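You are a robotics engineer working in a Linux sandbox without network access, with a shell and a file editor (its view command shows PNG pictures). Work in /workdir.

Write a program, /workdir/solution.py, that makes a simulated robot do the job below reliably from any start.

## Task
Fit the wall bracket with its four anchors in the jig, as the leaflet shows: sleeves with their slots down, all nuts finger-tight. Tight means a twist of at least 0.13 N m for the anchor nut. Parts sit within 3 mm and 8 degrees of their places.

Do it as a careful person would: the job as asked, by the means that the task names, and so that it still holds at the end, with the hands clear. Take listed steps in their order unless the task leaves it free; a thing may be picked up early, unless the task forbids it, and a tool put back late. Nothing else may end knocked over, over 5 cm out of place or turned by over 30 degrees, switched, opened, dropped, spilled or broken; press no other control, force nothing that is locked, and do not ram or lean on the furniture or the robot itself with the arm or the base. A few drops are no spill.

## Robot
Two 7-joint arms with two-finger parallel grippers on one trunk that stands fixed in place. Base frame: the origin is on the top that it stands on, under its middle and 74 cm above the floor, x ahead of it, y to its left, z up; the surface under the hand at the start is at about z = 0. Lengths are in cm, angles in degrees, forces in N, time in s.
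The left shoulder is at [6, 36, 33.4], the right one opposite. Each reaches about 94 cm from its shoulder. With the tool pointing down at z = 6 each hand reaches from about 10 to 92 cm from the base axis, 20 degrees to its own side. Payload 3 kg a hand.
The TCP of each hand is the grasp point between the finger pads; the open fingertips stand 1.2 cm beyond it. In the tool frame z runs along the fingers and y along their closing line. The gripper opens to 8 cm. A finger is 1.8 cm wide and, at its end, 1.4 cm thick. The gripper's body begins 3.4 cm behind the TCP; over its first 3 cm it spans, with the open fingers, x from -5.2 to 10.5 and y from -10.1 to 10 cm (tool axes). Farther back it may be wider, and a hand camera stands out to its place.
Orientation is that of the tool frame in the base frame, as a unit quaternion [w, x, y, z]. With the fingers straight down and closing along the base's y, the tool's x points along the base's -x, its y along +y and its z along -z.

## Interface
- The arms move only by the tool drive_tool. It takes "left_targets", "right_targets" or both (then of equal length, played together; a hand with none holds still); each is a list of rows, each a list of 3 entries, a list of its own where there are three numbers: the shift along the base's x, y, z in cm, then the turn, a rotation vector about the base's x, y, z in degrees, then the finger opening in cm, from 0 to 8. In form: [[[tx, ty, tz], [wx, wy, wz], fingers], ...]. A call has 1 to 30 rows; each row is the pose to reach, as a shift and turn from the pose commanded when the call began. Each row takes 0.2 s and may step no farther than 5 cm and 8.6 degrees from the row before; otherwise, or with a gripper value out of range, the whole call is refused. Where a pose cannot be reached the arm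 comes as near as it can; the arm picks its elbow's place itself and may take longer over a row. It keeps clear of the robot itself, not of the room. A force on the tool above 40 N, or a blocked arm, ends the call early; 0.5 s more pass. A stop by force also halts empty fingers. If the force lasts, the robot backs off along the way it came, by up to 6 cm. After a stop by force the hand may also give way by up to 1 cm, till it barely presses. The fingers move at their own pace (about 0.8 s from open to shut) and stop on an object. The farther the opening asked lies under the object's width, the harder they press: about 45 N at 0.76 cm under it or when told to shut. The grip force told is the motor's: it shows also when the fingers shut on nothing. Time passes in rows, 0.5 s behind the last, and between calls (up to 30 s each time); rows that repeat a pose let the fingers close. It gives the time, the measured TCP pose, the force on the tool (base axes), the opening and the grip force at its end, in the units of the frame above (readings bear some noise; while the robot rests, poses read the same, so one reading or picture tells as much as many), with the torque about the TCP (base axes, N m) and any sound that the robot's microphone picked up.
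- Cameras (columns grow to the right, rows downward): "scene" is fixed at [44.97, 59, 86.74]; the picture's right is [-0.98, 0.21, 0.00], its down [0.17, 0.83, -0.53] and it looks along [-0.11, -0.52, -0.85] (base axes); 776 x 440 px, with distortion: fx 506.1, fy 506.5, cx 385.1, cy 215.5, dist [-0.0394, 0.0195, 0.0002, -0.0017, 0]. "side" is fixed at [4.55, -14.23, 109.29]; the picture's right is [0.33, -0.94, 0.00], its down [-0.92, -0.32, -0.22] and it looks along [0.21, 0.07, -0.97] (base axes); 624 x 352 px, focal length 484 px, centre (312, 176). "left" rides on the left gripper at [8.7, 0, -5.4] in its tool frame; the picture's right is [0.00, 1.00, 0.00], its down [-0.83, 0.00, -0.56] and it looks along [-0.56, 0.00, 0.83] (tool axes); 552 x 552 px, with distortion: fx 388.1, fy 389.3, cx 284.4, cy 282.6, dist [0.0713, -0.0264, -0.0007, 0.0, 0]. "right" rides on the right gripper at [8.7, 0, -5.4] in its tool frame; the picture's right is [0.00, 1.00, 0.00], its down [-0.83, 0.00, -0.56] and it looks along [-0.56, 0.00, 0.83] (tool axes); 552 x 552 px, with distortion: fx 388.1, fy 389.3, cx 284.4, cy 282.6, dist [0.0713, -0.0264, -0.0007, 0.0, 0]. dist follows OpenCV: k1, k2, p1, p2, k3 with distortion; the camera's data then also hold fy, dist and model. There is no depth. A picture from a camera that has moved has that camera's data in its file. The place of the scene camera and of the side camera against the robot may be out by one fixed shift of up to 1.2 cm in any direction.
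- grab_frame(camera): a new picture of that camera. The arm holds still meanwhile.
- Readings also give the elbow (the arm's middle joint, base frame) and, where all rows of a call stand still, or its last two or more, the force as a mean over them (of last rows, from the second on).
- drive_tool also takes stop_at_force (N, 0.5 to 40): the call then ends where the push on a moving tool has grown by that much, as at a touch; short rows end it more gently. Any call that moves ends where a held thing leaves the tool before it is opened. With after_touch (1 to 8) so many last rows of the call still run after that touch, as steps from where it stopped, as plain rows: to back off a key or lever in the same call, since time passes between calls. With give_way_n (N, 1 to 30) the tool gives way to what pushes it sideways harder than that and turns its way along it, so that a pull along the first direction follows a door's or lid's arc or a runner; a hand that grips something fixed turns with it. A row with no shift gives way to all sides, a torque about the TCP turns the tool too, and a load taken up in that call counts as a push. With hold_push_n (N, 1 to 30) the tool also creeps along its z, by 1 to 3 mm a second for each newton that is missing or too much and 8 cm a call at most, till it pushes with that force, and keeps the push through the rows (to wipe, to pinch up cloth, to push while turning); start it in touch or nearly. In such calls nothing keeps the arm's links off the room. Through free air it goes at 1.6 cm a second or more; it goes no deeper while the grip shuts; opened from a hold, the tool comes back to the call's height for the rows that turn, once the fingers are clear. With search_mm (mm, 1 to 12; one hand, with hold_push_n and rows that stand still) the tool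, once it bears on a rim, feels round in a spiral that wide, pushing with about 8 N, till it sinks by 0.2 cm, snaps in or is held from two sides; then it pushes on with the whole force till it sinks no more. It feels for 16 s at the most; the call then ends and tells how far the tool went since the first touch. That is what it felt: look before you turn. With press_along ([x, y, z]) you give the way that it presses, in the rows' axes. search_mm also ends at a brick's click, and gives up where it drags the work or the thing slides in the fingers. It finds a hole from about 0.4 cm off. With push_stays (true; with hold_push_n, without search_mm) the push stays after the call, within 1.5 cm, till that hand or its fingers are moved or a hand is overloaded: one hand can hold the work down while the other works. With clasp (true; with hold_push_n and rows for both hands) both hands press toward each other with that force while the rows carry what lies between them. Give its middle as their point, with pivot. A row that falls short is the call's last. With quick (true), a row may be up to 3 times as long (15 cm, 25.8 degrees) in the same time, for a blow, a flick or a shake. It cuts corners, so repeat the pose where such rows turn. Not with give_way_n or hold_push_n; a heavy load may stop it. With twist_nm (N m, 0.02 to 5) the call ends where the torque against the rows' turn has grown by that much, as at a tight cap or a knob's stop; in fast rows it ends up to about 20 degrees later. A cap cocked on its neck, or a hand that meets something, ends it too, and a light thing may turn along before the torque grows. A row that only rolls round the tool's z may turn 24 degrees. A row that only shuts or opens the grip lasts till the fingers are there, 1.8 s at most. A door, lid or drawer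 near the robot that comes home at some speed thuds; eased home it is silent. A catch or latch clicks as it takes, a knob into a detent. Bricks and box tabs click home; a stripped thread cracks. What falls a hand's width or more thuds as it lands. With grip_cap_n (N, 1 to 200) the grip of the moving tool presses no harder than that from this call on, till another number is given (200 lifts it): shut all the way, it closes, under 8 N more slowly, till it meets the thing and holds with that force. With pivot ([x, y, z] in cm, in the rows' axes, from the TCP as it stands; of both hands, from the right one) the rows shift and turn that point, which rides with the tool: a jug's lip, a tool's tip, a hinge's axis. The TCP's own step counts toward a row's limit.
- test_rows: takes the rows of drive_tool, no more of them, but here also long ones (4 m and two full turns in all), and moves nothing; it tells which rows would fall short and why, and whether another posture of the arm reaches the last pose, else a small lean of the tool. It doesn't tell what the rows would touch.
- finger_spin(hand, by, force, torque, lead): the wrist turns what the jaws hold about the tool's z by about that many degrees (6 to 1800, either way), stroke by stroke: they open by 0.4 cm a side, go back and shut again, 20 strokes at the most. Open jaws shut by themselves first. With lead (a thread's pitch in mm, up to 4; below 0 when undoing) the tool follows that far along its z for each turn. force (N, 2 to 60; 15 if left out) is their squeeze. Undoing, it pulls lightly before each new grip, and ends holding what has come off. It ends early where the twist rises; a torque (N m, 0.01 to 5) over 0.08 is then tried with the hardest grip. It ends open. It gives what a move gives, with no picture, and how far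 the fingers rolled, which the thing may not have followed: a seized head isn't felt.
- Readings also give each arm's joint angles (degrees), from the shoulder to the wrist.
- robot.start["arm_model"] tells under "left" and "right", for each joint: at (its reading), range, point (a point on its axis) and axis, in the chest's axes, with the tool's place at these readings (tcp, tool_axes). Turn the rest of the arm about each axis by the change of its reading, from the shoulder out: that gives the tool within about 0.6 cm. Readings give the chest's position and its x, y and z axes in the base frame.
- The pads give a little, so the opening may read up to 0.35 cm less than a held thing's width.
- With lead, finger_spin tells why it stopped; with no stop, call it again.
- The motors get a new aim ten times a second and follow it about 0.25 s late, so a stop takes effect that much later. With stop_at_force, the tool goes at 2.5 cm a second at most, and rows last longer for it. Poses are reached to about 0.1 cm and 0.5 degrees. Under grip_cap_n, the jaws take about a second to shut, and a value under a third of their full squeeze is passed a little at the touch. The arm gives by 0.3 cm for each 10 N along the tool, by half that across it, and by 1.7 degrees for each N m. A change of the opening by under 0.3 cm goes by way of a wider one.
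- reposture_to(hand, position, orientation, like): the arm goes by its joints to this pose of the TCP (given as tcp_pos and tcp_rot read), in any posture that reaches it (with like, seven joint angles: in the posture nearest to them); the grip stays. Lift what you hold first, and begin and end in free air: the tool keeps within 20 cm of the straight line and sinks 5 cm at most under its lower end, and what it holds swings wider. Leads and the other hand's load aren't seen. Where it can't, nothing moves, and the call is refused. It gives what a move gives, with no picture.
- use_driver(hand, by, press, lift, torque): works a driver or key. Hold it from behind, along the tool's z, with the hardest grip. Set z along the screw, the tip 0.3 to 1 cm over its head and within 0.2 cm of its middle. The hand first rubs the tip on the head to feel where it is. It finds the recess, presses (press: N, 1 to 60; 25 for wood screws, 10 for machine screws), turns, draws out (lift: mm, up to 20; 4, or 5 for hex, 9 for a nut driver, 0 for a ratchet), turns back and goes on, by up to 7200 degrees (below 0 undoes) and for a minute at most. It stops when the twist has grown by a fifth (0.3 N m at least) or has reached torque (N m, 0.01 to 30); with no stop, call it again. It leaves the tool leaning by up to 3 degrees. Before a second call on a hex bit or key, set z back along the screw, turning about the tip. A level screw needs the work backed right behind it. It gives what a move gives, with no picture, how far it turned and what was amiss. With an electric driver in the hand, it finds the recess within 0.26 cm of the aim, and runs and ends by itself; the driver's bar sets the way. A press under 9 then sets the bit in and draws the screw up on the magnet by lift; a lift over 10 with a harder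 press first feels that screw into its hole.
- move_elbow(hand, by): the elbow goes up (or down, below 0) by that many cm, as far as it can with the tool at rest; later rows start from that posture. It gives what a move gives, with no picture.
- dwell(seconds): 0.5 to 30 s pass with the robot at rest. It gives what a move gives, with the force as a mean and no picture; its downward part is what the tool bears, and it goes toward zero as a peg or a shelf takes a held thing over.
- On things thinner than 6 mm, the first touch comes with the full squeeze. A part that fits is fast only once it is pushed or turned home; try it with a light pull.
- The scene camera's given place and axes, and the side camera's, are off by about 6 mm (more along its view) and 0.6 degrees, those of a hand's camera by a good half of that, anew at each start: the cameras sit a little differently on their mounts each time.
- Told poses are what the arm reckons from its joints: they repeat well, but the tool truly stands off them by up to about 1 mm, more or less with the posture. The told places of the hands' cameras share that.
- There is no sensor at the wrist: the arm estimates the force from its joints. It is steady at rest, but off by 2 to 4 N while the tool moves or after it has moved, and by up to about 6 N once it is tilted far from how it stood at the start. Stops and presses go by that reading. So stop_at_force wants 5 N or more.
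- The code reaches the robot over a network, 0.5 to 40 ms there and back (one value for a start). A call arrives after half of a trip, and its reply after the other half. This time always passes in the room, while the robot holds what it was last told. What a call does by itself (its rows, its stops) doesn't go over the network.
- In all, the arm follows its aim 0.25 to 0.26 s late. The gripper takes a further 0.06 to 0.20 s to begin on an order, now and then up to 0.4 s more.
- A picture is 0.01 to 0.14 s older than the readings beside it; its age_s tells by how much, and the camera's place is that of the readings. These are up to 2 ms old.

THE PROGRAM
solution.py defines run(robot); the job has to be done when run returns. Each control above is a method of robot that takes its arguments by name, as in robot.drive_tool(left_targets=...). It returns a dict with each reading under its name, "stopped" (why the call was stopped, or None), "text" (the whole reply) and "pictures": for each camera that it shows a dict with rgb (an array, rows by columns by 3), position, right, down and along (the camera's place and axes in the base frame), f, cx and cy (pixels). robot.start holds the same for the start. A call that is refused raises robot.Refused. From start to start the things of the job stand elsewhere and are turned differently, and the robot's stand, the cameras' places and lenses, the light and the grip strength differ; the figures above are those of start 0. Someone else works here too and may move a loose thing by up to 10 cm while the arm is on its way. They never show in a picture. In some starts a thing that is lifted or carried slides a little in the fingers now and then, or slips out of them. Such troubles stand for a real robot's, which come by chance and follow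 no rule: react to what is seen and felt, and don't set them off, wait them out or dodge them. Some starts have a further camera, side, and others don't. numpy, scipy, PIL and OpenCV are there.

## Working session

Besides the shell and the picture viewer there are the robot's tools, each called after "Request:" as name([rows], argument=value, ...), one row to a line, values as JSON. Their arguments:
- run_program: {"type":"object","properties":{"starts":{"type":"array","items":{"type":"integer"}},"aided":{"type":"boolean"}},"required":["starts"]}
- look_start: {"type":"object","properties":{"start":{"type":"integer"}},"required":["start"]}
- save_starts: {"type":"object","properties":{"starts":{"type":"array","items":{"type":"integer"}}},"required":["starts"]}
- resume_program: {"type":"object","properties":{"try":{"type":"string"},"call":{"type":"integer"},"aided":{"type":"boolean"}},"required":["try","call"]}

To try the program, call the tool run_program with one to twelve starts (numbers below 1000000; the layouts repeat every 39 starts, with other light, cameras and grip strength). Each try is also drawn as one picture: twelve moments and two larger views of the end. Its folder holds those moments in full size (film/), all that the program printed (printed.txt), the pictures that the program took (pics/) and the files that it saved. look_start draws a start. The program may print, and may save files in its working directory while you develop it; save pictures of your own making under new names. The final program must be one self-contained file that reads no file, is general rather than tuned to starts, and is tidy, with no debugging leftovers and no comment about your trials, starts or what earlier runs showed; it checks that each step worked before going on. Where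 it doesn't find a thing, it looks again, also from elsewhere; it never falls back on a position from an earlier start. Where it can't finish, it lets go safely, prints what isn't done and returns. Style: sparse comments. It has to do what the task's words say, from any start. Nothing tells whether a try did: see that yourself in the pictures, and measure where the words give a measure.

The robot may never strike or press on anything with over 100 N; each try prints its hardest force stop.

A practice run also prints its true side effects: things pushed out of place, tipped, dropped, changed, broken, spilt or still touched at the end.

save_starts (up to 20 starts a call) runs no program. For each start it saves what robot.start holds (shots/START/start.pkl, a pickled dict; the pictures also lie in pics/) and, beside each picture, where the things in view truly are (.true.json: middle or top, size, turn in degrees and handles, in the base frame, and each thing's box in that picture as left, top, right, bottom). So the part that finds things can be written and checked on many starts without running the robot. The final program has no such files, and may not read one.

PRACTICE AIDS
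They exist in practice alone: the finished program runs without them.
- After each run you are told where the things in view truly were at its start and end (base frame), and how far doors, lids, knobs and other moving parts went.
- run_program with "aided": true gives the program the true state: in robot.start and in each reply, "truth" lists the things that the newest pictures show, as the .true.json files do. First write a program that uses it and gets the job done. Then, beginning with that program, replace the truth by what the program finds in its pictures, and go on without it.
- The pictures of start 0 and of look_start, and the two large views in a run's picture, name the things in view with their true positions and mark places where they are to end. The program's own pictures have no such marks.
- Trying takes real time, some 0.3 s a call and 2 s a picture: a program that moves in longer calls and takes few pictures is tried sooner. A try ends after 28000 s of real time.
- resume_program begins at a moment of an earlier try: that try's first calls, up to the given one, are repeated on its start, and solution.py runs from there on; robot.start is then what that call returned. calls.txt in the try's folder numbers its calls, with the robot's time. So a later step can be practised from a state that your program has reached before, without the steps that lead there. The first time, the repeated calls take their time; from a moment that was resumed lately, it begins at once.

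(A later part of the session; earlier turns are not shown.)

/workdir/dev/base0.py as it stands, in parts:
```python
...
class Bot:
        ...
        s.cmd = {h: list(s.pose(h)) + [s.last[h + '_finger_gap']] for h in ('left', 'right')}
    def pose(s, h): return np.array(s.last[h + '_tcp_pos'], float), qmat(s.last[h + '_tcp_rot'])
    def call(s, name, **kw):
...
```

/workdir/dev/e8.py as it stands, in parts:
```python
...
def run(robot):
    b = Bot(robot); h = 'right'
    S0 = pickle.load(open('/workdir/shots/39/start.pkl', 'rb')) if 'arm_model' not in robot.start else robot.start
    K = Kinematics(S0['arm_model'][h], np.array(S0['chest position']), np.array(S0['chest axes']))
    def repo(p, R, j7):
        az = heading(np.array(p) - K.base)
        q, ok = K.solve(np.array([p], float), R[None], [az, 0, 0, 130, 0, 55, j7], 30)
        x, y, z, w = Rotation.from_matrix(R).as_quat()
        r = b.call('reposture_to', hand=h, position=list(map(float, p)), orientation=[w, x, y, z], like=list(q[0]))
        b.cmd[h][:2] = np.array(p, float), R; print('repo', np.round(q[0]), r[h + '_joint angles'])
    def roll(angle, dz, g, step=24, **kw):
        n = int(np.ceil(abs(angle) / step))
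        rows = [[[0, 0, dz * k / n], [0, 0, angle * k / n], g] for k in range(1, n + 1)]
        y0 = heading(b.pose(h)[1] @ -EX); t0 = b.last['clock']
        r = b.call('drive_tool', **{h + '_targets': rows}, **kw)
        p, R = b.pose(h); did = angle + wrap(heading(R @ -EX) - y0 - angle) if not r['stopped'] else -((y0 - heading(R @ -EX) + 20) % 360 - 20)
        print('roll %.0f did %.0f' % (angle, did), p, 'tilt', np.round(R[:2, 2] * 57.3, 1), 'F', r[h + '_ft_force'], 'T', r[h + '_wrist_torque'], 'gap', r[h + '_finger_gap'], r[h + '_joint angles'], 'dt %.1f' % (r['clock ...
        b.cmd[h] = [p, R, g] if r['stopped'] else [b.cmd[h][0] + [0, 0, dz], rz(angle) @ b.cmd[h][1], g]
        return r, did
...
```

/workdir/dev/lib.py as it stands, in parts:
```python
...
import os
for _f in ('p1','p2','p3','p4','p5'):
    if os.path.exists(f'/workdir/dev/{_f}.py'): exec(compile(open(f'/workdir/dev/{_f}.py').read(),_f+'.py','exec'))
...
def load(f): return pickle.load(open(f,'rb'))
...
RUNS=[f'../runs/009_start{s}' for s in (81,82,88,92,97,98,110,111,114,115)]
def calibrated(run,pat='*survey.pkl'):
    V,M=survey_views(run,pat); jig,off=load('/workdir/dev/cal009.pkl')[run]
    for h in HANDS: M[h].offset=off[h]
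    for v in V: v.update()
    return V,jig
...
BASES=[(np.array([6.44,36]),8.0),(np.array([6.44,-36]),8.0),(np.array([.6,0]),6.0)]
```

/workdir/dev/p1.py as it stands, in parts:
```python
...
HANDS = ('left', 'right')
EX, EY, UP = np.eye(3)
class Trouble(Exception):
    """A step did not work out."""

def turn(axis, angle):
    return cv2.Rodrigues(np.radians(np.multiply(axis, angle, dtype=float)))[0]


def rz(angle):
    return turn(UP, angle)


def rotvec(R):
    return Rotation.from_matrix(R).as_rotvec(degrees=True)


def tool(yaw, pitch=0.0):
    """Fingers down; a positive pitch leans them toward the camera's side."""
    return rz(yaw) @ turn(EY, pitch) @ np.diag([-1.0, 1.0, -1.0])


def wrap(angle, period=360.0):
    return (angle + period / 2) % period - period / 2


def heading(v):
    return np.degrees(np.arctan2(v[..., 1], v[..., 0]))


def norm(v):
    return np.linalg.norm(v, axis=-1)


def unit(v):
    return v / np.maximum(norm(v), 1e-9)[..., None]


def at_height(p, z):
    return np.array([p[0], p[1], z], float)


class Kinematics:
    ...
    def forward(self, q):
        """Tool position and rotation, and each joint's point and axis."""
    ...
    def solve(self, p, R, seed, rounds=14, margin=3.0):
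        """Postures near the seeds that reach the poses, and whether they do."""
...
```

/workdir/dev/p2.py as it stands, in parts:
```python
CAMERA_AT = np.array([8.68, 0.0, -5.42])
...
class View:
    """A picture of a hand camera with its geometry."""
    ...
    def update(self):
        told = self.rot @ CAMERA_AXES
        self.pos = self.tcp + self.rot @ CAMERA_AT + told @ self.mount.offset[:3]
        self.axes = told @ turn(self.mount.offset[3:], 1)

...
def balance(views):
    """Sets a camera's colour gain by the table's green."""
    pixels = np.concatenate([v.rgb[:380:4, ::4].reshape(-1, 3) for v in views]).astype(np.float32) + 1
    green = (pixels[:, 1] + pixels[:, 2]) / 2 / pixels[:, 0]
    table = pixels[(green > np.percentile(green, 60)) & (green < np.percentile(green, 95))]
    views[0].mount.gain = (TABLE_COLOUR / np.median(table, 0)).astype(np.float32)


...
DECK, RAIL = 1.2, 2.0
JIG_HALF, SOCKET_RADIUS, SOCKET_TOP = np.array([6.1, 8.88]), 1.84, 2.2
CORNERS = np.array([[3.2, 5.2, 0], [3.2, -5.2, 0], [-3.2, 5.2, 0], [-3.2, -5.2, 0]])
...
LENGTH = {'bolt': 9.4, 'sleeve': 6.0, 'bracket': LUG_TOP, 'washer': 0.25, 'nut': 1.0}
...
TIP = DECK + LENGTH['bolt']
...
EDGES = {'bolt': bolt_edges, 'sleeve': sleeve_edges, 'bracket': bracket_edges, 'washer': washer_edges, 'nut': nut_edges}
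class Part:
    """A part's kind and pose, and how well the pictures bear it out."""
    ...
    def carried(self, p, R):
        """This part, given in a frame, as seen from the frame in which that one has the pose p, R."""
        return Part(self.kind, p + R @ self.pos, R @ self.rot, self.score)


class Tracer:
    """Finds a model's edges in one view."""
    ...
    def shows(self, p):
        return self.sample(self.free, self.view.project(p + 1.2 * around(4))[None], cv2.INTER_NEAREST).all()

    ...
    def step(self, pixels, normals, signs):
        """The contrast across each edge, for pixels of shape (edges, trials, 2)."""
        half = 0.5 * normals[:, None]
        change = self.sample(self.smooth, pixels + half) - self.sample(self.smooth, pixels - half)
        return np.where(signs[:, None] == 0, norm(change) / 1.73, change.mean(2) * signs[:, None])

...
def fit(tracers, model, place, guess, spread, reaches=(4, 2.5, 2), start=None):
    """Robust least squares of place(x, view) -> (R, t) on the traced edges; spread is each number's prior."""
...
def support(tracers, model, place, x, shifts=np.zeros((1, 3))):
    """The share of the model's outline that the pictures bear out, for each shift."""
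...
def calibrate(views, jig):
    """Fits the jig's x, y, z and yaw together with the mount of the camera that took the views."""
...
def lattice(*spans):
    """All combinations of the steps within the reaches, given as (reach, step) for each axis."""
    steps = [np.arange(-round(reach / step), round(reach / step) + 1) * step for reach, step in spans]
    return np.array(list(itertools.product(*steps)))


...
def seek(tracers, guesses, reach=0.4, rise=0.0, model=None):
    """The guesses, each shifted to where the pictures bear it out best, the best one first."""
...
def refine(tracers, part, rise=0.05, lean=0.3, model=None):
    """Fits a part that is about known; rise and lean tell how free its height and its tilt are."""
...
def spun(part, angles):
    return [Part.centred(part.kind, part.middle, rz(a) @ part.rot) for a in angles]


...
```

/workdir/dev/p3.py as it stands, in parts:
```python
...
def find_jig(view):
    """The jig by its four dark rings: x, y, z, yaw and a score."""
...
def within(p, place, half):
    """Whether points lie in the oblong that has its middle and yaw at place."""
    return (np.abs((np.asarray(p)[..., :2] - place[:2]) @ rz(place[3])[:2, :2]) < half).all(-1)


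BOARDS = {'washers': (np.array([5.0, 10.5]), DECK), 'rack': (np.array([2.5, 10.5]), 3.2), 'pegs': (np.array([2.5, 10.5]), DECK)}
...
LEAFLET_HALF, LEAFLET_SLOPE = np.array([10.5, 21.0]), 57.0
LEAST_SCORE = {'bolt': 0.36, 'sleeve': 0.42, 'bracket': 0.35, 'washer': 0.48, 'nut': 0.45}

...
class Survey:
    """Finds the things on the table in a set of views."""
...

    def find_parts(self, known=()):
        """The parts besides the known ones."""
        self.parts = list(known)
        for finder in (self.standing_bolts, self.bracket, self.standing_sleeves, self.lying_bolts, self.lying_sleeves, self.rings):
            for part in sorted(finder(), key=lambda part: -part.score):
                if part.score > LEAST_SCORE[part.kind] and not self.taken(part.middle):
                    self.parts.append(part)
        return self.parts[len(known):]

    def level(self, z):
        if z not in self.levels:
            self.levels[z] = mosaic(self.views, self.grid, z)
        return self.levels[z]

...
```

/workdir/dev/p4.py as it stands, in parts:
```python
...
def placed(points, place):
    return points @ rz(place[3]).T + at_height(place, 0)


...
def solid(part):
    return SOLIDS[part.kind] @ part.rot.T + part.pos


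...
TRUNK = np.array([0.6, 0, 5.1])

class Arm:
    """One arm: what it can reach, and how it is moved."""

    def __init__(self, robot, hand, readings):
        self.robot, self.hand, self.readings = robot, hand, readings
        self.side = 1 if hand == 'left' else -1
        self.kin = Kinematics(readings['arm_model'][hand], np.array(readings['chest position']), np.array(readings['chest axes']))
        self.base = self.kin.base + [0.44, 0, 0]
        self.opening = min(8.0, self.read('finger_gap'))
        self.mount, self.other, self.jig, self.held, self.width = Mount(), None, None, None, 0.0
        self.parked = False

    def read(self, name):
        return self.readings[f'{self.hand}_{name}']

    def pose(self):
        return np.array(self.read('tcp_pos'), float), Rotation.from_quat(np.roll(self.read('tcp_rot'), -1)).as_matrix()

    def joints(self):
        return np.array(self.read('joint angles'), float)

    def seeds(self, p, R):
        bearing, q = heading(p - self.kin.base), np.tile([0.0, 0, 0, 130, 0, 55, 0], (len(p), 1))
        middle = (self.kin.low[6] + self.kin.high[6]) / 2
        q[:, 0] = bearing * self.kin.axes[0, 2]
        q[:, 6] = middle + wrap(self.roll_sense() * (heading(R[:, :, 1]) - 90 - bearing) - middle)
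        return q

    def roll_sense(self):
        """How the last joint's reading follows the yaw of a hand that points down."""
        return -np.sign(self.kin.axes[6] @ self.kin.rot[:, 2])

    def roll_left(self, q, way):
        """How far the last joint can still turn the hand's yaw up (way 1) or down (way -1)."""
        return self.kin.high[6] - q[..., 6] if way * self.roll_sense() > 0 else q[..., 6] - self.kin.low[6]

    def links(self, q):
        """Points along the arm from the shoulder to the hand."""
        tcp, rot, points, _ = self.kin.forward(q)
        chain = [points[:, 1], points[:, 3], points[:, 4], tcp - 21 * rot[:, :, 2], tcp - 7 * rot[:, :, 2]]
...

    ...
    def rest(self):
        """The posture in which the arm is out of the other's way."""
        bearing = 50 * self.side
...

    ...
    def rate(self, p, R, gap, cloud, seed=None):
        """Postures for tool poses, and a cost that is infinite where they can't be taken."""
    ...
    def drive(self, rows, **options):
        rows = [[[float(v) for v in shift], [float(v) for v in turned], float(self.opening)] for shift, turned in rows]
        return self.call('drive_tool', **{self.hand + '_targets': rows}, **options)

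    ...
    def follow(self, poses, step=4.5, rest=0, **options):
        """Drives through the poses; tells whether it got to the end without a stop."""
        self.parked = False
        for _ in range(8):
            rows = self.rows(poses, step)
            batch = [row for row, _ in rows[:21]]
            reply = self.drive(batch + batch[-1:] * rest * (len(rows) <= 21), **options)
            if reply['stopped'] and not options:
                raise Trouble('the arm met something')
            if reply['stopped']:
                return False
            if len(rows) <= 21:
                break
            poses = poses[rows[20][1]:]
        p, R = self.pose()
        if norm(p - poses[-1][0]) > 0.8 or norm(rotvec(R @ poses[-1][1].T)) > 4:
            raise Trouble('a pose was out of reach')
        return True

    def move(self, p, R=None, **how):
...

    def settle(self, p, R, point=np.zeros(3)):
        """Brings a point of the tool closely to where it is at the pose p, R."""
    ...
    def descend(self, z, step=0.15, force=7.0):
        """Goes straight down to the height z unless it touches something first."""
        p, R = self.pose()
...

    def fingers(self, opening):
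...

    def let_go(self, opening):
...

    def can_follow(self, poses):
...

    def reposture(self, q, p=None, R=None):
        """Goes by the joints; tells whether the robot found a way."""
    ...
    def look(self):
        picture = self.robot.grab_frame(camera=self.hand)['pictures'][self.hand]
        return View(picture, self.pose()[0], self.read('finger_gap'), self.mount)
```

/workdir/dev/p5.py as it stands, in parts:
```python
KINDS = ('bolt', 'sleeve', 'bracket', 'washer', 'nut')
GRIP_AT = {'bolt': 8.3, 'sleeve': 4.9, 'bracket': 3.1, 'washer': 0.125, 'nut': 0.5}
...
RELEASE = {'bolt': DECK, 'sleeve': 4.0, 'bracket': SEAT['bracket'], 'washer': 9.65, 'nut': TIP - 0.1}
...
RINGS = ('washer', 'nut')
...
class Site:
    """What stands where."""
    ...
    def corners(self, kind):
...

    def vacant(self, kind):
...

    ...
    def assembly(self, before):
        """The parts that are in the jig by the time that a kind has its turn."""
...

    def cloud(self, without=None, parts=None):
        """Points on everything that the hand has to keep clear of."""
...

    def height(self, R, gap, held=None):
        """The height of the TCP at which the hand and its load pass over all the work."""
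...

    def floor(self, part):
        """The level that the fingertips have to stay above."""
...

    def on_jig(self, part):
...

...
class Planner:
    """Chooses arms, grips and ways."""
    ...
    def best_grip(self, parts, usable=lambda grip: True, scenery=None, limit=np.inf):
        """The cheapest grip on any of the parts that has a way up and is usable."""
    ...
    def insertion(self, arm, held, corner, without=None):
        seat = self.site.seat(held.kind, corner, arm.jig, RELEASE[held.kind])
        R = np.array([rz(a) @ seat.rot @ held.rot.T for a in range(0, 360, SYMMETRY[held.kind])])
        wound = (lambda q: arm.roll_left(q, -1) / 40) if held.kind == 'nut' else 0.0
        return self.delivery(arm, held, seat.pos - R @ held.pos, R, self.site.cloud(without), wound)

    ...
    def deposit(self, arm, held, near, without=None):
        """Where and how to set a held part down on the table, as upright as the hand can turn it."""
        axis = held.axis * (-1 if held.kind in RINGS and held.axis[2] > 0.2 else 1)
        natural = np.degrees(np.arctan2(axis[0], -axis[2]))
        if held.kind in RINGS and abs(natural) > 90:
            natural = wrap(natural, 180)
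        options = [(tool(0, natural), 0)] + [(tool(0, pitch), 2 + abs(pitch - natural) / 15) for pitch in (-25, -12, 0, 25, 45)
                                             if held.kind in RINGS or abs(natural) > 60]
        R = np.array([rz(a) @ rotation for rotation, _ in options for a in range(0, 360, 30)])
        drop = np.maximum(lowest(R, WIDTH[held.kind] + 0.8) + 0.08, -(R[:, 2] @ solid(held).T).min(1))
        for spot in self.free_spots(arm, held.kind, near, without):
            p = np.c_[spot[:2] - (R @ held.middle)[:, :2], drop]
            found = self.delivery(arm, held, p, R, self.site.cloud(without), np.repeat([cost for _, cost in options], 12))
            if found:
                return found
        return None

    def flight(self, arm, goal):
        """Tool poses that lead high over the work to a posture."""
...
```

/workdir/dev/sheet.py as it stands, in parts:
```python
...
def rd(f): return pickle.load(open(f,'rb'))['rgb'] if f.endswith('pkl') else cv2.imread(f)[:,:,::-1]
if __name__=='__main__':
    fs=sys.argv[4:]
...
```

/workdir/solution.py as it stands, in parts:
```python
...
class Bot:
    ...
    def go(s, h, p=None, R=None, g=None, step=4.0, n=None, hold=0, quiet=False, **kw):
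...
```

```bash
cd /workdir/dev; python3 - <<'EOF'
s=open('p5.py').read()
s=s.replace("arm.roll_left(q, -1) / 40","arm.roll_left(q, 1) / 40")
s=s.replace('''        axis = held.axis * (-1 if held.kind in RINGS and held.axis[2] > 0.2 else 1)
        natural = np.degrees(np.arctan2(axis[0], -axis[2]))
        if held.kind in RINGS and abs(natural) > 90:
            natural = wrap(natural, 180)
''','''        natural = wrap(np.degrees(np.arctan2(held.axis[0], -held.axis[2])), 180 if held.kind in RINGS else 360)
''')
open('p5.py','w').write(s)
EOF
cat > p6.py <<'EOF'


def recognise(tracers, part, reach):
    """A loose part, fitted anew near the place where it was seen before."""
    angles = {'nut': (0, -15, 15, 30), 'bracket': (0, -3, 3)}.get(part.kind, (0,)) if part.tilt < 8 else (0, -4, 4)
    guess = seek(tracers, spun(part, angles), reach)[0]
    return refine(tracers, guess, *((0.1, 2.0) if part.tilt > 8 else (0.03, 0.3)))


def in_fingers(view, held):
    """A held part's pose in the tool frame, fitted anew."""
    tracer, model = Tracer(view), EDGES[held.kind]
    pivot = held.pos + held.axis * GRIP_AT[held.kind]

    def moved(x):
        swing = turn([x[3], x[4], 0], 1)
        return Part(held.kind, pivot + x[:3] + swing @ (held.pos - pivot), swing @ held.rot @ rz(x[5]))

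    def place(x, _):
        part = moved(x).carried(view.tcp, view.rot)
        return part.rot, part.pos

    shifts, tried = lattice((0.4, 0.1), (0, 1), (1.0, 0.1)), []
    doubt = 0.05 * norm(shifts * [2, 1, 1])
    for pitch, spin in itertools.product(range(-18, 19, 2), range(-30, 30, 10) if held.kind == 'bolt' else (0,)):
        scores = support([tracer], model, place, [0, 0, 0, 0, pitch, spin], shifts @ view.rot.T) - doubt - 0.002 * abs(pitch)
        tried.append((scores.max(), [*shifts[scores.argmax()], 0, pitch, spin]))
    spin = {'bolt': 15, 'bracket': 0.5, 'nut': 2}.get(held.kind, 0.01)
    x = fit([tracer], model, place, np.zeros(6), [0.1, 0.04, 0.3, 0.5, 3, spin], (3, 2.5, 2), max(tried)[1])
    part = moved(x)
    part.score = support([tracer], model, place, x)[0]
    note('  in fingers', held.kind, x, round(part.score, 2), 'grid', np.array(max(tried)[1]))
    return part


def tip_at(tracers, stud, reach=0.5):
    """The bolt whose threaded end shows near that of the given one."""
    return refine(tracers, seek(tracers, [stud], reach, model=tip_edges)[0], 0.02, 0.1, tip_edges)


class Job:
    """The work, step by step."""

    def __init__(self, robot):
        readings = dict(robot.start)
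        self.arms = left, right = [Arm(robot, hand, readings) for hand in HANDS]
        left.other, right.other = right, left
        self.site = Site()
        self.planner = Planner(self.site, self.arms)
        self.arm, self.way_out, self.surveys = left, [], 0

    # Getting about

    def travel(self, q, p, R):
        arm = self.arm
        poses = self.planner.flight(arm, q)
        if poses is None:
            raise Trouble('there was no clear way')
        self.way_out = []
        if arm.held is None and min(pose[0][2] - self.site.height(pose[1], arm.opening) for pose in poses + [arm.pose(), (p, R)]) > 6:
            if arm.reposture(q, p, R):
                return
        try:
            arm.follow(poses + [(p, R)], rest=1)
        except Unreached:
            note('  travel fell short')
        if not arm.is_at(q, p, R) and not (arm.reposture(q, p, R) and arm.is_at(q, p, R)):
            raise Trouble('the arm could not take its posture')

    def fly_to(self, p, R):
        """Travels to a pose in free air, if the arm can take it."""
        q, cost = self.planner.rate(self.arm, p[None], R[None], self.arm.opening, self.site.cloud())
        if np.isfinite(cost[0]):
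            self.travel(q[0], p, R)
        return np.isfinite(cost[0])

    def withdraw(self):
        """Back up to the travelling height, the way the hand came."""
        p, R = self.arm.pose()
        way = [point for point in self.way_out if point[2] > p[2] + 0.05] or [p]
        top = self.site.height(R, self.arm.opening, self.arm.held)
        way += [at_height(way[-1], top)] if way[-1][2] < top - 0.1 else []
        self.arm.follow([(point, R) for point in way], step=3.0, rest=1)
        self.way_out = []

    def park(self):
        if not self.arm.parked:
            q = self.arm.rest()
            self.travel(q, *(value[0] for value in self.arm.kin.forward(q)[:2]))
            self.arm.parked = True

    def use(self, arm):
        if arm is not self.arm:
            self.park()
            self.arm = arm

    # Looking

    def view_from(self, p, R):
        q, solved = self.arm.kin.solve(p[None], R[None], self.arm.seeds(p[None], R[None]), 30)
        return [self.arm.look()] if solved[0] and self.arm.reposture(q[0], p, R) else []

    def view_down(self, camera, pitch=34.3):
        return self.view_from(camera - tool(0, pitch) @ CAMERA_AT, tool(0, pitch))

    def go_to_rest(self):
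        if not self.arm.reposture(self.arm.rest()):
            raise Trouble('an arm could not go to its rest')
        self.arm.parked = True

    def prepare(self):
        """Finds the jig, and measures each hand camera's mount by it."""
        for self.arm in self.arms:
            self.arm.move(at_height(self.arm.pose()[0], 38))
        self.go_to_rest()
        self.arm = self.arms[0]
        for camera in ((38, 4, 48), (30, -8, 46), (30, 20, 46), (44, -16, 48), (44, 26, 48)):
            found = [find_jig(view) for view in self.view_down(np.array(camera, float))]
            if found and found[0][1] > 0.4:
                break
        else:
            raise Trouble('the jig was not found')
        for self.arm in self.arms:
            self.measure_mount(found[0][0] if self.arm is self.arms[0] else self.arms[0].jig)
            self.go_to_rest()
        self.site.jig = np.mean([arm.jig for arm in self.arms], 0)

    def measure_mount(self, jig):
        arm, views = self.arm, []
        bearing = heading(jig[:3] - arm.kin.base)
        for offset in (0, 25):
            for yaw, pitch, z, back in ((-90, 0, 19, 0), (-20, 0, 19, 0), (50, 0, 19, 0), (110, 0, 19, 0), (170, 0, 19, 0),
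                                        (90, 30, 24, 6), (0, 35, 18, 6), (0, -15, 18, -12)):
                yaw = bearing + arm.side * (yaw - offset)
                views += self.view_from(at_height(jig, z) + back * rz(yaw) @ EX, tool(yaw, pitch))
            arm.jig, score = calibrate(views, jig) if len(views) > 4 else (jig, 0)
            note('mount', arm.hand, arm.jig, arm.mount.offset, score, len(views))
            if score > 0.55:
                return
        raise Trouble('the jig was not seen clearly')

    def survey(self):
        """Looks the whole table over, from other places each time."""
        site, views = self.site, []
        shift = np.array([(0, 0), (-3, 6), (3, -6), (-5, -3)][self.surveys % 4])
        self.park()
        for self.arm in sorted(self.arms, key=lambda arm: arm is not self.arm):
            ys = [y for y in site.jig[1] + shift[1] + np.arange(-48, 49, 16) if (y > 0) == (self.arm.side > 0)][::self.arm.side]
            taken = []
            for x, pitch, row in ((41, 27, ys[::-1]), (24, 34.3, ys)):
                for y in row:
                    taken += self.view_down(np.array([x + shift[0], y, 40.0]), pitch)
            self.go_to_rest()
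            if taken and not self.surveys:
                balance(taken)
            views += taken
        self.surveys += 1
        bases = [(arm.base, 8.0) for arm in self.arms] + [(TRUNK, 6.0)]
        found = Survey(views, [-4, site.jig[1] - 63], [66, site.jig[1] + 63], site.jig, bases)
        site.loose = found.find_parts(list(site.fitted.values()), {kind: len(site.vacant(kind)) for kind in KINDS})
        site.boards.update(found.boards)
        site.leaflet = site.leaflet if found.leaflet is None else found.leaflet
        note('survey', site.leaflet, site.boards, *site.loose)

    def is_seated(self, tracers, kind, corner):
        """Whether a part shows in its place in the jig."""
        seat = self.site.seat(kind, corner, self.arm.jig)
        tracers = [tracer for tracer in tracers if tracer.shows(seat.top)]
        if not tracers:
            return False
        part = seek(tracers, spun(seat, range(0, 60, 10) if kind == 'nut' else (-2, 0, 2) if kind == 'bracket' else (0,)), 0.25)[0]
        part = refine(tracers, part, 0.1, 0.5)
        note('  seated?', kind, corner, part.middle - seat.middle, round(part.score, 2), round(part.tilt, 1))
        return part.score > LEAST_SEATED[kind] and norm(part.middle - seat.middle) < 0.4

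    def watch_tips(self, tracers):
        """Notes how the bolts stand."""
        for corner in range(4):
            socket = placed(CORNERS, self.arm.jig)[corner] + UP * (DECK + self.arm.jig[2])
            watching = [tracer for tracer in tracers if tracer.shows(socket + UP * LENGTH['bolt'])]
            if ('bolt', corner) in self.site.fitted and watching:
                stud = tip_at(watching, Part('bolt', socket + self.site.lean[corner]))
                note('  tip', corner, stud.top - socket, round(stud.score, 2))
                if stud.score > 0.45:
                    self.site.lean[corner] = at_height(stud.top - socket, 0)

    def views_of_jig(self):
        """Tracers of ever more views of the jig with the empty hand."""
        bearing = heading(self.site.jig[:3] - self.arm.kin.base)
        for yaw in (0, 80, -80):
            R = tool(bearing + yaw, 12)
            if self.fly_to(at_height(self.site.jig, 21) + 5 * rz(bearing + yaw) @ EX, R):
                yield Tracer(self.arm.look())

    def confirm(self, kind, corner):
        """Checks a part that was just let go of, from more sides if need be."""
        tracers = []
        for tracer in itertools.chain([Tracer(self.arm.look())], self.views_of_jig()):
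            tracers.append(tracer)
            self.watch_tips(tracers)
            if self.is_seated(tracers, kind, corner):
                return
        raise Trouble(f'a {kind} is not in its place')

    def inspect(self):
        """Finds out anew what is in the jig, as far as it shows."""
        site, tracers = self.site, list(self.views_of_jig())
        self.watch_tips(tracers)
        for kind in KINDS[2 * (('bracket', 0) in site.fitted):]:
            for corner in site.corners(kind):
                if kind == 'nut' or (kind == 'washer' and ('nut', corner) in site.fitted):
                    continue
                if self.is_seated(tracers, kind, corner):
                    site.fitted[kind, corner] = site.seat(kind, corner)
                else:
                    site.fitted.pop((kind, corner), None)
            if site.vacant(kind):
                break

    # Handling

    def approach(self, grip):
        """Brings the open fingers round the part; gives the part as seen, or None if it has to be planned for anew."""
        arm, part, R = grip.arm, grip.part, grip.R
        self.use(arm)
        arm.opening = grip.gap
        self.travel(grip.q, grip.route[-1], R)
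        if not arm.can_follow([(point, R) for point in grip.route[-2::-1]]):
            self.planner.failed += [(arm, grip.p, R)] * 3
            return None
        if abs(arm.read('finger_gap') - grip.gap) > 0.2:
            arm.fingers(grip.gap)
        tracers, route = [], grip.route
        for near in (False, True):
            if near:
                self.way_out = route[1:]
                arm.follow([(point, R) for point in route[-2:1:-1] if point[2] > above[2]] + [(above, R)], rest=1)
            tracers.append(Tracer(arm.look()))
            seen = recognise(tracers, part, 0.3 if near else 1.0)
            note('  seen', seen, seen.middle - grip.part.middle)
            if seen.score < LEAST_SCORE[part.kind] - 0.05:
                raise Trouble(f'a {part.kind} is no longer where it was')
            swing = rz(wrap(seen.yaw - grip.part.yaw, 60) if part.lying or part.kind in ('bracket', 'nut') else 0)
            if norm(seen.middle - grip.part.middle) > 0.6 or norm(rotvec(swing)) > 10:
                self.site.loose[self.site.loose.index(grip.part)] = seen
                self.withdraw()
                return None
            part, R = seen, swing @ grip.R
            route = grip.route + at_height(seen.middle + swing @ (grip.p - grip.part.middle) - grip.p, 0)
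            above = route[1] + unit(route[2] - route[1]) * max(0.3, 3.2 - norm(route[1] - route[0]))
        self.way_out = route[1:]
        arm.follow([(point, R) for point in (above, route[1])], step=1.0, stop_at_force=10)
        arm.follow([(point, R) for point in steps(route[1], route[0], [route[0][2]])], rest=1, stop_at_force=10)
        if arm.pose()[0][2] > route[0][2] + 0.2:
            raise Trouble(f'the fingers met something on the way to a {part.kind}')
        return part

    def pick(self, grip):
        """Takes a part and lifts it; tells whether it was where the plan had it."""
        note('pick', grip.arm.hand, grip.part, 'yaw', round(heading(grip.R[:, 1]) - 90), 'pitch', round(np.degrees(np.arcsin(grip.R[2, 0]))), 'cost', round(grip.cost, 2), grip.q)
        try:
            part = self.approach(grip)
            if part is None:
                return False
            arm = self.arm
            if part.kind == 'washer' and part.pos[2] < self.site.floor(part) + 0.3:
                arm.descend(arm.pose()[0][2] - 0.6, 0.08, 6)
                arm.move(arm.pose()[0] + 0.08 * UP)
            if not -0.3 < arm.fingers(0) - grip.width < 0.35:
                raise Trouble(f'the fingers did not get hold of a {part.kind}')
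        except Trouble:
            self.planner.failed.append((grip.arm, grip.p, grip.R))
            raise
        p, R = arm.pose()
        held = part.carried(-p @ R, R.T)
        centring = (held.pos + held.axis * GRIP_AT[part.kind]) * [part.kind in ('bolt', 'sleeve', 'washer') and not part.lying, 1, 0]
        arm.held, arm.width = Part(part.kind, held.pos - centring, grip.held.rot), arm.read('finger_gap')
        self.site.loose.remove(grip.part)
        self.withdraw()
        return True

    def check_load(self):
        """Measures how the part lies in the fingers."""
        view = self.arm.look()
        held = in_fingers(view, self.arm.held)
        if held.score > 0.3:
            self.arm.held = held
        return view

    def release(self):
        self.arm.let_go(self.arm.width + 0.8)
        self.withdraw()

    def set_aside(self):
        """Sets what is held down on a free piece of the table."""
        arm = self.arm
        self.check_load()
        found = self.planner.deposit(arm, arm.held, arm.pose()[0])
        if found is None:
            raise Trouble(f'there is no room to set a {arm.held.kind} down')
        p, R, q = found
        note('set aside', arm.held.kind, p, 'pitch', round(np.degrees(np.arcsin(R[2, 0]))))
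        self.travel(q, at_height(p, self.site.height(R, arm.opening, arm.held)), R)
        arm.move(p + 1.8 * UP, R)
        arm.follow([(point, R) for point in steps(p + 1.8 * UP, p - 0.4 * UP, [p[2]])], stop_at_force=6)
        part = arm.held.carried(*arm.pose())
        if part.kind in RINGS and part.tilt % 180 > 5 and abs(part.axis[2]) > 0.6:
            part = Part(part.kind, at_height(part.middle, 0))
        self.site.loose.append(part.carried(-solid(part)[:, 2].min() * UP, np.eye(3)))
        self.release()

    def line_up(self, corner):
        """Brings the held part over its place; gives the tool's pose for letting go."""
        arm, kind = self.arm, self.arm.held.kind
        for looks in range(4):
            found = self.planner.insertion(arm, arm.held, corner)
            if found is None:
                raise Trouble(f'a {kind} cannot be brought to its place as it is held')
            p, R, q = found
            if looks and norm(rotvec(R @ arm.pose()[1].T)) < 12:
                return p, R
            aside = 3.0 if R[2, 0] > 0.2 and kind != 'bolt' else 0.0
            self.travel(q, at_height(p - aside * unit(at_height(R[:, 0], 0)), self.site.height(R, arm.opening, arm.held)), R)
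            view = self.check_load()
            self.watch_tips([Tracer(view, solid(arm.held.carried(view.tcp, view.rot)))])
        raise Trouble(f'a {kind} keeps shifting in the fingers')

    def lower(self, corner):
        """Lowers the held part into its place; tells whether it went in."""
        arm, kind = self.arm, self.arm.held.kind
        p, R = self.line_up(corner)
        entry = p + UP * ((SOCKET_TOP if kind == 'bolt' else TIP) - RELEASE[kind])
        arm.move(at_height(p, arm.pose()[0][2]), R)
        arm.settle(entry + 0.45 * UP, R, arm.held.pos)
        here, R = arm.pose()
        bottom = at_height(here, p[2] - 0.3 * (kind in ('bolt', 'bracket', 'nut')))
        arm.follow([(point, R) for point in steps(here, bottom, [entry[2], p[2]])], stop_at_force=7)
        short = arm.pose()[0][2] - p[2]
        note('  lowered', kind, corner, 'short', round(short, 2), 'off', (arm.pose()[0] - p)[:2])
        return short < {'sleeve': 3.0, 'washer': 0.5}.get(kind, 0.35)

    def install(self, corner):
        """Puts the held part in its place."""
        arm, kind = self.arm, self.arm.held.kind
        for _ in range(3):
            if self.lower(corner):
                break
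            self.withdraw()
        else:
            raise Trouble(f'a {kind} did not go into its place')
        checkpoint(self, kind, corner)
        if kind == 'nut':
            self.run_down(corner)
        self.site.fitted[kind, corner] = self.site.seat(kind, corner)
        self.release()
        self.confirm(kind, corner)

    # The order of the work

    def move_away(self, parts):
        """Moves one of the parts to a free place; tells whether the hand could get at any."""
        grip = self.planner.best_grip(parts, lambda grip: self.planner.deposit(grip.arm, grip.held, grip.p, grip.part))
        if grip and self.pick(grip):
            self.set_aside()
        return grip is not None

    def free(self, parts):
        """Moves one of the parts, or else something that keeps the hand from them."""
        near = [other for other in self.site.loose if other not in parts and other.kind in ('sleeve', 'bracket', 'nut')
                and any(cKDTree(solid(other)[:, :2]).query(part.middle[:2])[0] < (3.5 if other.kind == 'nut' else 11) for part in parts)]
        return self.move_away(parts) or (bool(near) and self.move_away(near))

    def in_the_way(self):
        """The loose parts that the growing assembly would shut in."""
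        site, out = self.site, []
        for part in site.loose:
            if part.kind != 'bolt' and not getattr(part, 'cleared', False):
                near = norm(part.middle[:2] - site.jig[:2]) < 24
                limit = 2.2 if part.kind != 'washer' else np.inf
                if site.on_jig(part) or (near and not part.lying and not self.planner.best_grip([part], scenery=site.assembly(part.kind), limit=limit)):
                    out.append(part)
                else:
                    part.cleared = True
        return out

    def advance(self, kind):
        """One more part of the kind goes into the jig, or something is moved to that end."""
        site, planner = self.site, self.planner
        corner = site.vacant(kind)[0]
        parts = [part for part in site.loose if part.kind == kind]
        if not parts:
            raise Trouble(f'a {kind} was not found')
        blocking = self.in_the_way()
        if blocking and self.free(blocking):
            return
        for part in blocking:
            part.cleared = True

        def fits(grip):
            square = kind != 'nut' or (grip.held.axis[2] < -0.997 and abs(grip.R[2, 2]) > 0.997)
            return square and planner.insertion(grip.arm, grip.held, corner, grip.part)

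        grip = planner.best_grip(parts, fits)
        if grip is None:
            if not self.free(parts):
                raise Trouble(f'no hand can get at a {kind}')
        elif self.pick(grip):
            self.install(corner)

    def recover(self):
        """Gets the hand out and empty, and takes stock."""
        arm = self.arm
        if arm.held is None and arm.opening < 0.5:
            arm.fingers(max(arm.read('finger_gap'), arm.width) + 1.0)
        self.withdraw()
        if arm.held is not None:
            self.set_aside()
        if self.site.fitted:
            self.inspect()
        self.survey()

    def assemble(self):
        self.survey()
        troubles, shaken = 0, False
        for _ in range(70):
            kinds = [kind for kind in KINDS if self.site.vacant(kind)]
            try:
                if shaken:
                    self.recover()
                    shaken = False
                elif kinds:
                    self.advance(kinds[0])
                else:
                    return
            except Trouble as trouble:
                print('Trying again:', trouble)
                troubles, shaken = troubles + 1, True
                if troubles > 8:
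                    raise
        raise Trouble('the work makes no headway')

    def run_down(self, corner):
        raise SystemError('nut')
EOF
python3 - <<'EOF'
s=open('p4.py').read()
s=s.replace('''            raise Trouble('a pose was out of reach')''','''            raise Unreached('a pose was out of reach')''')
s=s.replace('''    def roll_sense(self):''','''    def is_at(self, q, p, R):
        """Whether the tool has the pose, in a posture like q."""
        here, turned = self.pose()
        alike = norm(np.diff(self.links(np.array([q, self.joints()])), axis=0)).max() < 9 and abs(q[6] - self.joints()[6]) < 25
        return alike and norm(here - p) < 0.8 and norm(rotvec(R @ turned.T)) < 4

    def roll_sense(self):''')
s=s.replace('''        picture = self.robot.grab_frame(camera=self.hand)['pictures'][self.hand]
        return View(picture, self.pose()[0], self.read('finger_gap'), self.mount)''','''        picture = self.call('grab_frame', camera=self.hand)['pictures'][self.hand]
        return View(picture, self.pose()[0], self.read('finger_gap'), self.mount)''')
s=s.replace('''class Arm:
''','''def steps(start, end, slow):
    """Points on a way down, close together around the heights where a touch is likely."""
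    heights = [start[2]]
    while heights[-1] > end[2]:
        room = min(abs(heights[-1] - z + 0.1) for z in slow)
        heights.append(max(heights[-1] - np.clip(room - 0.45, 0.14, 0.45), end[2]))
    return [end + (start - end) * (z - end[2]) / (start[2] - end[2]) for z in heights[1:]] or [end]


class Arm:
''')
open('p4.py','w').write(s)
s=open('p1.py').read()
s=s.replace('''def turn(axis''','''class Unreached(Trouble):
    """The arm fell short of a pose."""


def turn(axis''',1)
open('p1.py','w').write(s)
s=open('p3.py').read()
old=s[s.index("    def find_parts"):s.index("    def level(self")]
new='''    def find_parts(self, known, wanted):
        """The parts besides the known ones, up to the wanted number of each kind."""
        self.parts = list(known)
        for finder, kinds in ((self.standing_bolts, ['bolt']), (self.bracket, ['bracket']), (self.standing_sleeves, ['sleeve']),
                              (self.lying_bolts, ['bolt']), (self.lying_sleeves, ['sleeve']), (self.rings, ['washer', 'nut'])):
            for part in sorted(finder() if any(wanted[kind] for kind in kinds) else (), key=lambda part: -part.score):
                if wanted[part.kind] and part.score > LEAST_SCORE[part.kind] and not self.taken(part.middle):
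                    self.parts.append(part)
                    wanted[part.kind] -= 1
        for place in (place for name, place in self.boards.items() if name == 'washers'):
            washers = [part.pos - place[:3] for part in self.parts if part.kind == 'washer' and within(part.pos, place, BOARDS['washers'][0])]
            place[3] += 180 * (sum(p @ rz(place[3]) @ EX for p in washers) < 0)
        return self.parts[len(known):]

'''
s=s.replace(old,new)
s=s.replace("LEAST_SCORE = {","LEAST_SEATED = {'bolt': 0.36, 'sleeve': 0.36, 'bracket': 0.35, 'washer': 0.4, 'nut': 0.4}\nLEAST_SCORE = {")
open('p3.py','w').write(s)
EOF
cat > tail.py <<'EOF'


import pickle, time, traceback, os
np.set_printoptions(precision=2, suppress=True, linewidth=250)
_log = open('log.txt', 'w'); _t0 = time.time(); _S = {'pics': [], 'calls': 0, 'clock': 0}
def note(*a): _log.write(' '.join(map(str, a)) + '\n'); _log.flush()
_print = print
def print(*a): note('PRINT', *a); _print(*a)
Part.__repr__ = lambda s: '<%s %s y%.0f t%.0f s%.2f>' % (s.kind, s.middle, s.yaw, s.tilt, s.score)
def remarks(r):
    x = [l[:150] for l in r['text'].split('\n') if not l.startswith(('left_', 'right_', 'chest', 'clock', 'left joints', 'right joints', 'taken'))]
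    return '#%d %.0fs %s' % (_S['calls'], time.time() - _t0, x or '')
class Spy:
    def __init__(s, robot): s.robot = robot; s.start = robot.start; s.Refused = robot.Refused
    def __getattr__(s, name):
        def call(**kw):
            _S['calls'] += 1
            try: r = getattr(s.robot, name)(**kw)
            except s.robot.Refused as e: note('  REFUSED', name, e); raise
            _S['clock'] = r.get('clock', _S['clock'])
            if name == 'grab_frame':
                job = _S['job']; arm = job.arm; pic = {k: v for k, v in r['pictures'][kw['camera']].items() if k != 'rgb'}
                _S['pics'].append(dict(call=_S['calls'], pic=pic, hand=kw['camera'], tcp=np.array(r.get(arm.hand + '_tcp_pos', arm.pose()[0])), gap=arm.read('finger_gap'), truth=r.get('truth'), held=arm.held and (arm.held.kind, arm.held.pos, arm.held.rot), by=[f.name for f in traceback.extract_stack()[-8:-3]]))
                if r.get('truth') and job.site.jig is not None:
                    T = [t for t in r['truth'] if 'block' not in t['name'] and 'jig' not in t['name'] and (norm(np.array(t['centre'][:2]) - arm.pose()[0][:2]) < 4.5) and 'survey' not in _S['pics'][-1]['by']]
                    if T: note('    TRUTH', *['%s %s y%d t%d' % (t['name'].split()[-1], t['centre'], t['yaw'], t['tilt']) for t in T])
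            return r
        return call
def dump(job):
    P = lambda p: (p.kind, p.pos, p.rot, p.score)
    site = job.site
    return dict(jig=site.jig, leaflet=site.leaflet, boards=dict(site.boards), loose=[P(p) for p in site.loose], fitted={k: P(p) for k, p in site.fitted.items()}, lean=site.lean.copy(),
                arms=[dict(offset=a.mount.offset, gain=a.mount.gain, jig=a.jig, held=a.held and P(a.held), width=a.width, opening=a.opening, parked=a.parked) for a in job.arms],
                arm=job.arms.index(job.arm), surveys=job.surveys, readings={k: v for k, v in job.arm.readings.items() if k not in ('pictures', 'truth')}, calls=_S['calls'], clock=_S['clock'], way_out=job.way_out)
def restore(job, d):
    site = job.site; site.jig, site.leaflet, site.lean = d['jig'], d['leaflet'], d['lean']; site.boards.update(d['boards'])
    site.loose = [Part(*p) for p in d['loose']]; site.fitted = {k: Part(*p) for k, p in d['fitted'].items()}
    for a, e in zip(job.arms, d['arms']):
        a.mount.offset, a.mount.gain, a.jig, a.held, a.width, a.opening, a.parked = e['offset'], e['gain'], e['jig'], e['held'] and Part(*e['held']), e['width'], e['opening'], e['parked']
    job.arm, job.surveys, job.way_out = job.arms[d['arm']], d['surveys'], d['way_out']
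def checkpoint(job, *tag):
    _S.setdefault('states', []).append((tag, dump(job))); note('CHECKPOINT', len(_S['states']) - 1, *tag, 'call', _S['calls'], 'clock', _S['clock'])
    save()
def save(): pickle.dump({k: v for k, v in _S.items() if k != 'job'}, open('record.pkl', 'wb'))
_advance = Job.advance
def _adv(self, kind):
    checkpoint(self, 'advance', kind); t = time.process_time(); _advance(self, kind); note('cpu', round(time.process_time() - t, 1))
Job.advance = _adv
EOF
cat > run_a.py <<'EOF'
def run(robot):
    job = _S['job'] = Job(Spy(robot))
    try:
        job.prepare(); job.assemble()
    except Exception:
        note(traceback.format_exc()); _print(traceback.format_exc()[-300:])
    checkpoint(job, 'end')
EOF
cat > mk.sh <<'EOF'
#!/bin/sh
cd /workdir/dev; cat p1.py p2.py p3.py p4.py p5.py p6.py tail.py ${1:-run_a.py} > ../solution.py; python3 -c "import ast;ast.parse(open('/workdir/solution.py').read())"; python3 -m pyflakes ../solution.py 2>/dev/null | head
EOF
chmod +x mk.sh; ./mk.sh; sed -i "s/for _f in ('p1','p2','p3','p4','p5'):/for _f in ('p1','p2','p3','p4','p5','p6'):/" lib.py
cat >> lib.py <<'EOF'
VERBOSE=True
def note(*a):
    if VERBOSE: print(*a)
def remarks(r): return ''
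def checkpoint(*a): pass
Part.__repr__ = lambda s: '<%s %s y%.0f t%.0f s%.2f>' % (s.kind, s.middle, s.yaw, s.tilt, s.score)
_src=open('/workdir/dev/tail.py').read(); exec(_src[_src.index('def restore'):_src.index('def checkpoint')])
EOF
```

```text
(no output)
```

```bash
cd /workdir/dev; cat > mksites.py <<'EOF'
from lib import *
out={}
for run in RUNS:
    V,jig=calibrated(run); S=Survey(V,[-4,jig[1]-61],[64,jig[1]+61],jig,BASES)
    P=S.find_parts([],dict(bolt=4,sleeve=4,bracket=1,washer=4,nut=4))
    out[int(run.split('start')[1])%39]=dict(jig=jig,leaflet=S.leaflet,boards=S.boards,loose=[(p.kind,p.pos,p.rot,p.score) for p in P])
    print(run,len(P),S.boards['washers'])
pickle.dump(out,open('sites.pkl','wb'))
EOF
python3 mksites.py
cat > mock.py <<'EOF'
from lib import *
import lib
START=load('/workdir/shots/39/start.pkl')
class Mock:
    class Refused(Exception): pass
    def __init__(s):
        s.start=dict(START); s.r={k:v for k,v in START.items() if k.startswith(HANDS)}; s.t=0; s.job=None; s.n=0
    def arm(s,h): return s.job.arms[HANDS.index(h)]
    def put(s,h,p,R,q):
        s.r[h+'_tcp_pos']=list(p); s.r[h+'_tcp_rot']=list(np.roll(Rotation.from_matrix(R).as_quat(),1)); s.r[h+'_joint angles']=list(q)
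    def reply(s,**k): s.n+=1; return dict(s.r,clock=round(s.t,1),stopped=None,text='',**k)
    def drive_tool(s,**kw):
        h='left' if 'left_targets' in kw else 'right'; rows=kw[h+'_targets']; a=s.arm(h); p0,R0=a.pose(); q=a.joints(); assert 1<=len(rows)<=30,len(rows)
        pp,pR=p0,R0
        for sh,w,g in rows:
            p,R=p0+sh,turn(w,1)@R0
            assert norm(p-pp)<=5 and (norm(rotvec(R@pR.T))<=8.6 or norm(R[:,2]-pR[:,2])<.01),(norm(p-pp),norm(rotvec(R@pR.T))); pp,pR=p,R
            qq,ok=a.kin.solve(p[None],R[None],q,14,0); q=qq[0]
            if not ok[0]: print('   MOCK unreachable',p,q)
        s.t+=.2*len(rows)+.5; s.put(h,p,R,q)
        s.r[h+'_finger_gap']=g if g>0 else (s.width if a.held is None else a.width)
        return s.reply()
    def reposture_to(s,hand,position,orientation,like):
        s.t+=1+np.abs(s.arm(hand).joints()-like).max()/50
        s.put(hand,position,Rotation.from_quat(np.roll(orientation,-1)).as_matrix(),like); return s.reply()
    def test_rows(s,**k): return dict(text='every row is in reach')
def simulate(d,verbose=False):
    m=Mock(); job=m.job=Job(m); site=job.site
    site.jig,site.leaflet=d['jig'],d['leaflet']; site.boards.update(d['boards']); site.loose=[Part(*p) for p in d['loose']]
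    for a in job.arms:
        a.jig=site.jig; job.arm=a; job.go_to_rest()
    job.survey=lambda:None
    ap=job.approach
    def approach(grip): m.width=grip.width; return ap(grip)
    job.approach=approach
    job.run_down=lambda c:None; job.tighten=lambda:None
    t=time.time()
    try: job.assemble(); res='ok'
    except Trouble as e: res='FAIL '+str(e)
    return res,'sim %.0f calls %d cpu %.0f'%(m.t,m.n,time.time()-t)
Arm.look=lambda s:None
lib.Tracer=lambda *a:None
lib.recognise=lambda tr,part,reach:Part(part.kind,part.pos,part.rot,.9)
Job.check_load=lambda s:type('V',(),dict(tcp=s.arm.pose()[0],rot=s.arm.pose()[1]))
Job.watch_tips=lambda s,t:None
Job.confirm=lambda s,k,c:None
Job.inspect=lambda s:None
def _note(*a):
    if str(a[0]).startswith(('pick','set aside','  travel')) or os.environ.get('V'): print(*a)
lib.note=_note
if __name__=='__main__':
    D=load('sites.pkl')
    for k in (map(int,sys.argv[1:]) if sys.argv[1:] else D):
        print('=====',k); print(k,*simulate(D[k]))
EOF
python3 mock.py 3
```

```text
../runs/009_start81 17 [13.74 -0.13 -0.11  4.63]
../runs/009_start82 17 [18.9  -1.69 -0.02 36.03]
../runs/009_start88 17 [ 18.13 -14.09  -0.12 -13.83]
../runs/009_start92 17 [19.45 -9.78 -0.16 10.67]
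../runs/009_start97 17 [ 20.9  -39.88  -0.12   3.9 ]
../runs/009_start98 17 [ 19.61 -20.21  -0.15   8.2 ]
../runs/009_start110 17 [ 26.91 -17.1   -0.14  13.42]
../runs/009_start111 17 [ 26.33 -37.29  -0.05   2.32]
../runs/009_start114 17 [ 23.13 -39.8   -0.14  16.88]
../runs/009_start115 17 [ 26.49 -27.45  -0.19   0.02]
===== 3
pick right <nut [22.43  8.66  0.42] y44 t0 s0.78> yaw 14 pitch 0 cost 0.7 [ 69.8    6.92   0.   142.22   0.    30.86  55.84]
set aside nut [24.03  0.01  1.43] pitch 0
pick right <nut [42.55 17.06  0.45] y16 t0 s0.72> yaw -254 pitch 0 cost 0.76 [ 55.43  29.84   0.   105.8    0.    44.35 -50.29]
set aside nut [32.03  0.01  1.4 ] pitch 0
pick right <nut [30.92  6.28  0.66] y45 t17 s0.77> yaw 75 pitch 20 cost 2.48 [ 60.49  16.49   0.46 124.13  -5.63  58.97 -10.1 ]
set aside nut [30.21 -5.89  1.58] pitch 36
pick right <bolt [22.21 34.21  5.83] y0 t0 s0.50> yaw -216 pitch 0 cost 1.14 [ 77.    37.18  -0.    81.77   0.    61.05 -67.  ]
pick right <bolt [21.39 39.17  5.9 ] y-0 t0 s0.41> yaw -192 pitch -20 cost 1.62 [  72.29   49.76    2.54   61.14   19.02   71.58 -100.5 ]
pick left <bolt [19.94 49.04  5.85] y0 t0 s0.57> yaw 48 pitch 40 cost 2.94 [-44.07 -25.99  -1.06 162.92   1.57  83.01   2.39]
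pick left <bolt [20.72 44.15  5.88] y0 t0 s0.47> yaw 24 pitch 40 cost 2.84 [-28.38 -30.92   1.72 166.66  -1.19  84.19  -2.67]
pick left <sleeve [47.61 13.26  2.96] y-0 t0 s0.63> yaw -24 pitch 0 cost 0.17 [ 28.67   1.55  -0.   141.83  -0.    36.61   4.67]
pick left <sleeve [47.75 26.35  2.94] y-0 t0 s0.63> yaw -24 pitch 0 cost 0.47 [ 13.01  -5.28  -0.   150.35  -0.    34.92 -10.98]
pick left <sleeve [35.07 48.93  2.92] y-0 t0 s0.68> yaw 0 pitch 20 cost 1.18 [-26.17 -14.05   5.69 156.72  -6.77  56.2  -16.17]
pick right <sleeve [17.99 24.86  2.95] y-0 t0 s0.66> yaw -12 pitch 20 cost 1.78 [ 70.86  23.79   3.93 109.65  24.13  50.48  70.35]
pick right <bracket [42.68 -8.33  2.25] y13 t0 s0.60> yaw 13 pitch 0 cost 0.1 [ 37.02   1.8    0.   145.05   0.    33.14  24.06]
pick right <washer [15.74  7.55  2.13] y0 t0 s0.84> yaw 72 pitch 0 cost 0.93 [ 77.39  -0.94   0.   147.42   0.    33.51   5.39]
pick left <washer [16.94 -7.38  2.1 ] y0 t0 s0.84> yaw -60 pitch 0 cost 1.54 [ 75.84  -0.72  -0.   147.16  -0.    33.55  15.85]
pick right <washer [16.55 -2.41  2.1 ] y0 t0 s0.88> yaw -240 pitch 0 cost 2.1 [ 72.56 -15.94  -0.   164.34   0.    31.6  -47.44]
pick right <washer [16.14  2.57  2.12] y0 t0 s0.88> yaw 72 pitch 20 cost 2.71 [ 75.19   1.04  -0.32 140.95   1.17  57.98   2.07]
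set aside washer [ 26.18 -11.74   1.52] pitch 20
pick left <washer [ 26.03 -11.99   0.13] y-12 t0 s0.00> yaw -48 pitch 0 cost 0.69 [ 67.34   9.36  -0.   133.1   -0.    37.53  19.34]
Trying again: a washer cannot be brought to its place as it is held
set aside washer [ 26.03 -11.99   1.28] pitch 0
pick left <washer [ 26.03 -11.99   0.13] y36 t0 s0.00> yaw -36 pitch 0 cost 0.12 [ 67.34   9.36  -0.   133.11  -0.    37.53  31.34]
Trying again: a washer cannot be brought to its place as it is held
set aside washer [ 26.03 -11.99   1.28] pitch 0
pick left <washer [ 26.03 -11.99   0.13] y12 t0 s0.00> yaw -48 pitch 0 cost 0.05 [ 67.34   9.36  -0.   133.1   -0.    37.53  19.34]
Trying again: a washer cannot be brought to its place as it is held
set aside washer [ 26.03 -11.99   1.28] pitch 0
pick left <washer [ 26.03 -11.99   0.13] y30 t0 s0.00> yaw -12 pitch 0 cost 0.05 [ 67.34   9.35  -0.   133.11  -0.    37.53  55.34]
Trying again: a washer cannot be brought to its place as it is held
set aside washer [ 26.03 -11.99   1.28] pitch 0
pick left <washer [ 26.03 -11.99   0.13] y42 t0 s0.00> yaw 12 pitch 0 cost 0.05 [ 67.34   9.35  -0.   133.12  -0.    37.52  79.35]
Trying again: a washer cannot be brought to its place as it is held
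set aside washer [ 26.03 -11.99   1.28] pitch 0
pick left <washer [ 26.03 -11.99   0.13] y60 t0 s0.00> yaw 36 pitch 0 cost 0.05 [ 67.34   9.35   0.   133.12  -0.    37.52 103.35]
Trying again: a washer cannot be brought to its place as it is held
set aside washer [ 26.03 -11.99   1.28] pitch 0
pick left <washer [ 26.03 -11.99   0.13] y54 t0 s0.00> yaw 36 pitch 0 cost 0.05 [ 67.34   9.35   0.   133.12  -0.    37.52 103.35]
Trying again: a washer cannot be brought to its place as it is held
set aside washer [ 26.03 -11.99   1.28] pitch 0
pick left <washer [ 26.03 -11.99   0.13] y48 t0 s0.00> yaw 36 pitch 0 cost 0.05 [ 67.34   9.35   0.   133.12  -0.    37.52 103.35]
Trying again: a washer cannot be brought to its place as it is held
set aside washer [ 26.03 -11.99   1.28] pitch 0
pick left <washer [ 26.03 -11.99   0.13] y42 t0 s0.00> yaw 36 pitch 0 cost 0.05 [ 67.34   9.35   0.   133.12  -0.    37.52 103.35]
Trying again: a washer cannot be brought to its place as it is held
3 FAIL a washer cannot be brought to its place as it is held sim 580 calls 342 cpu 11
```

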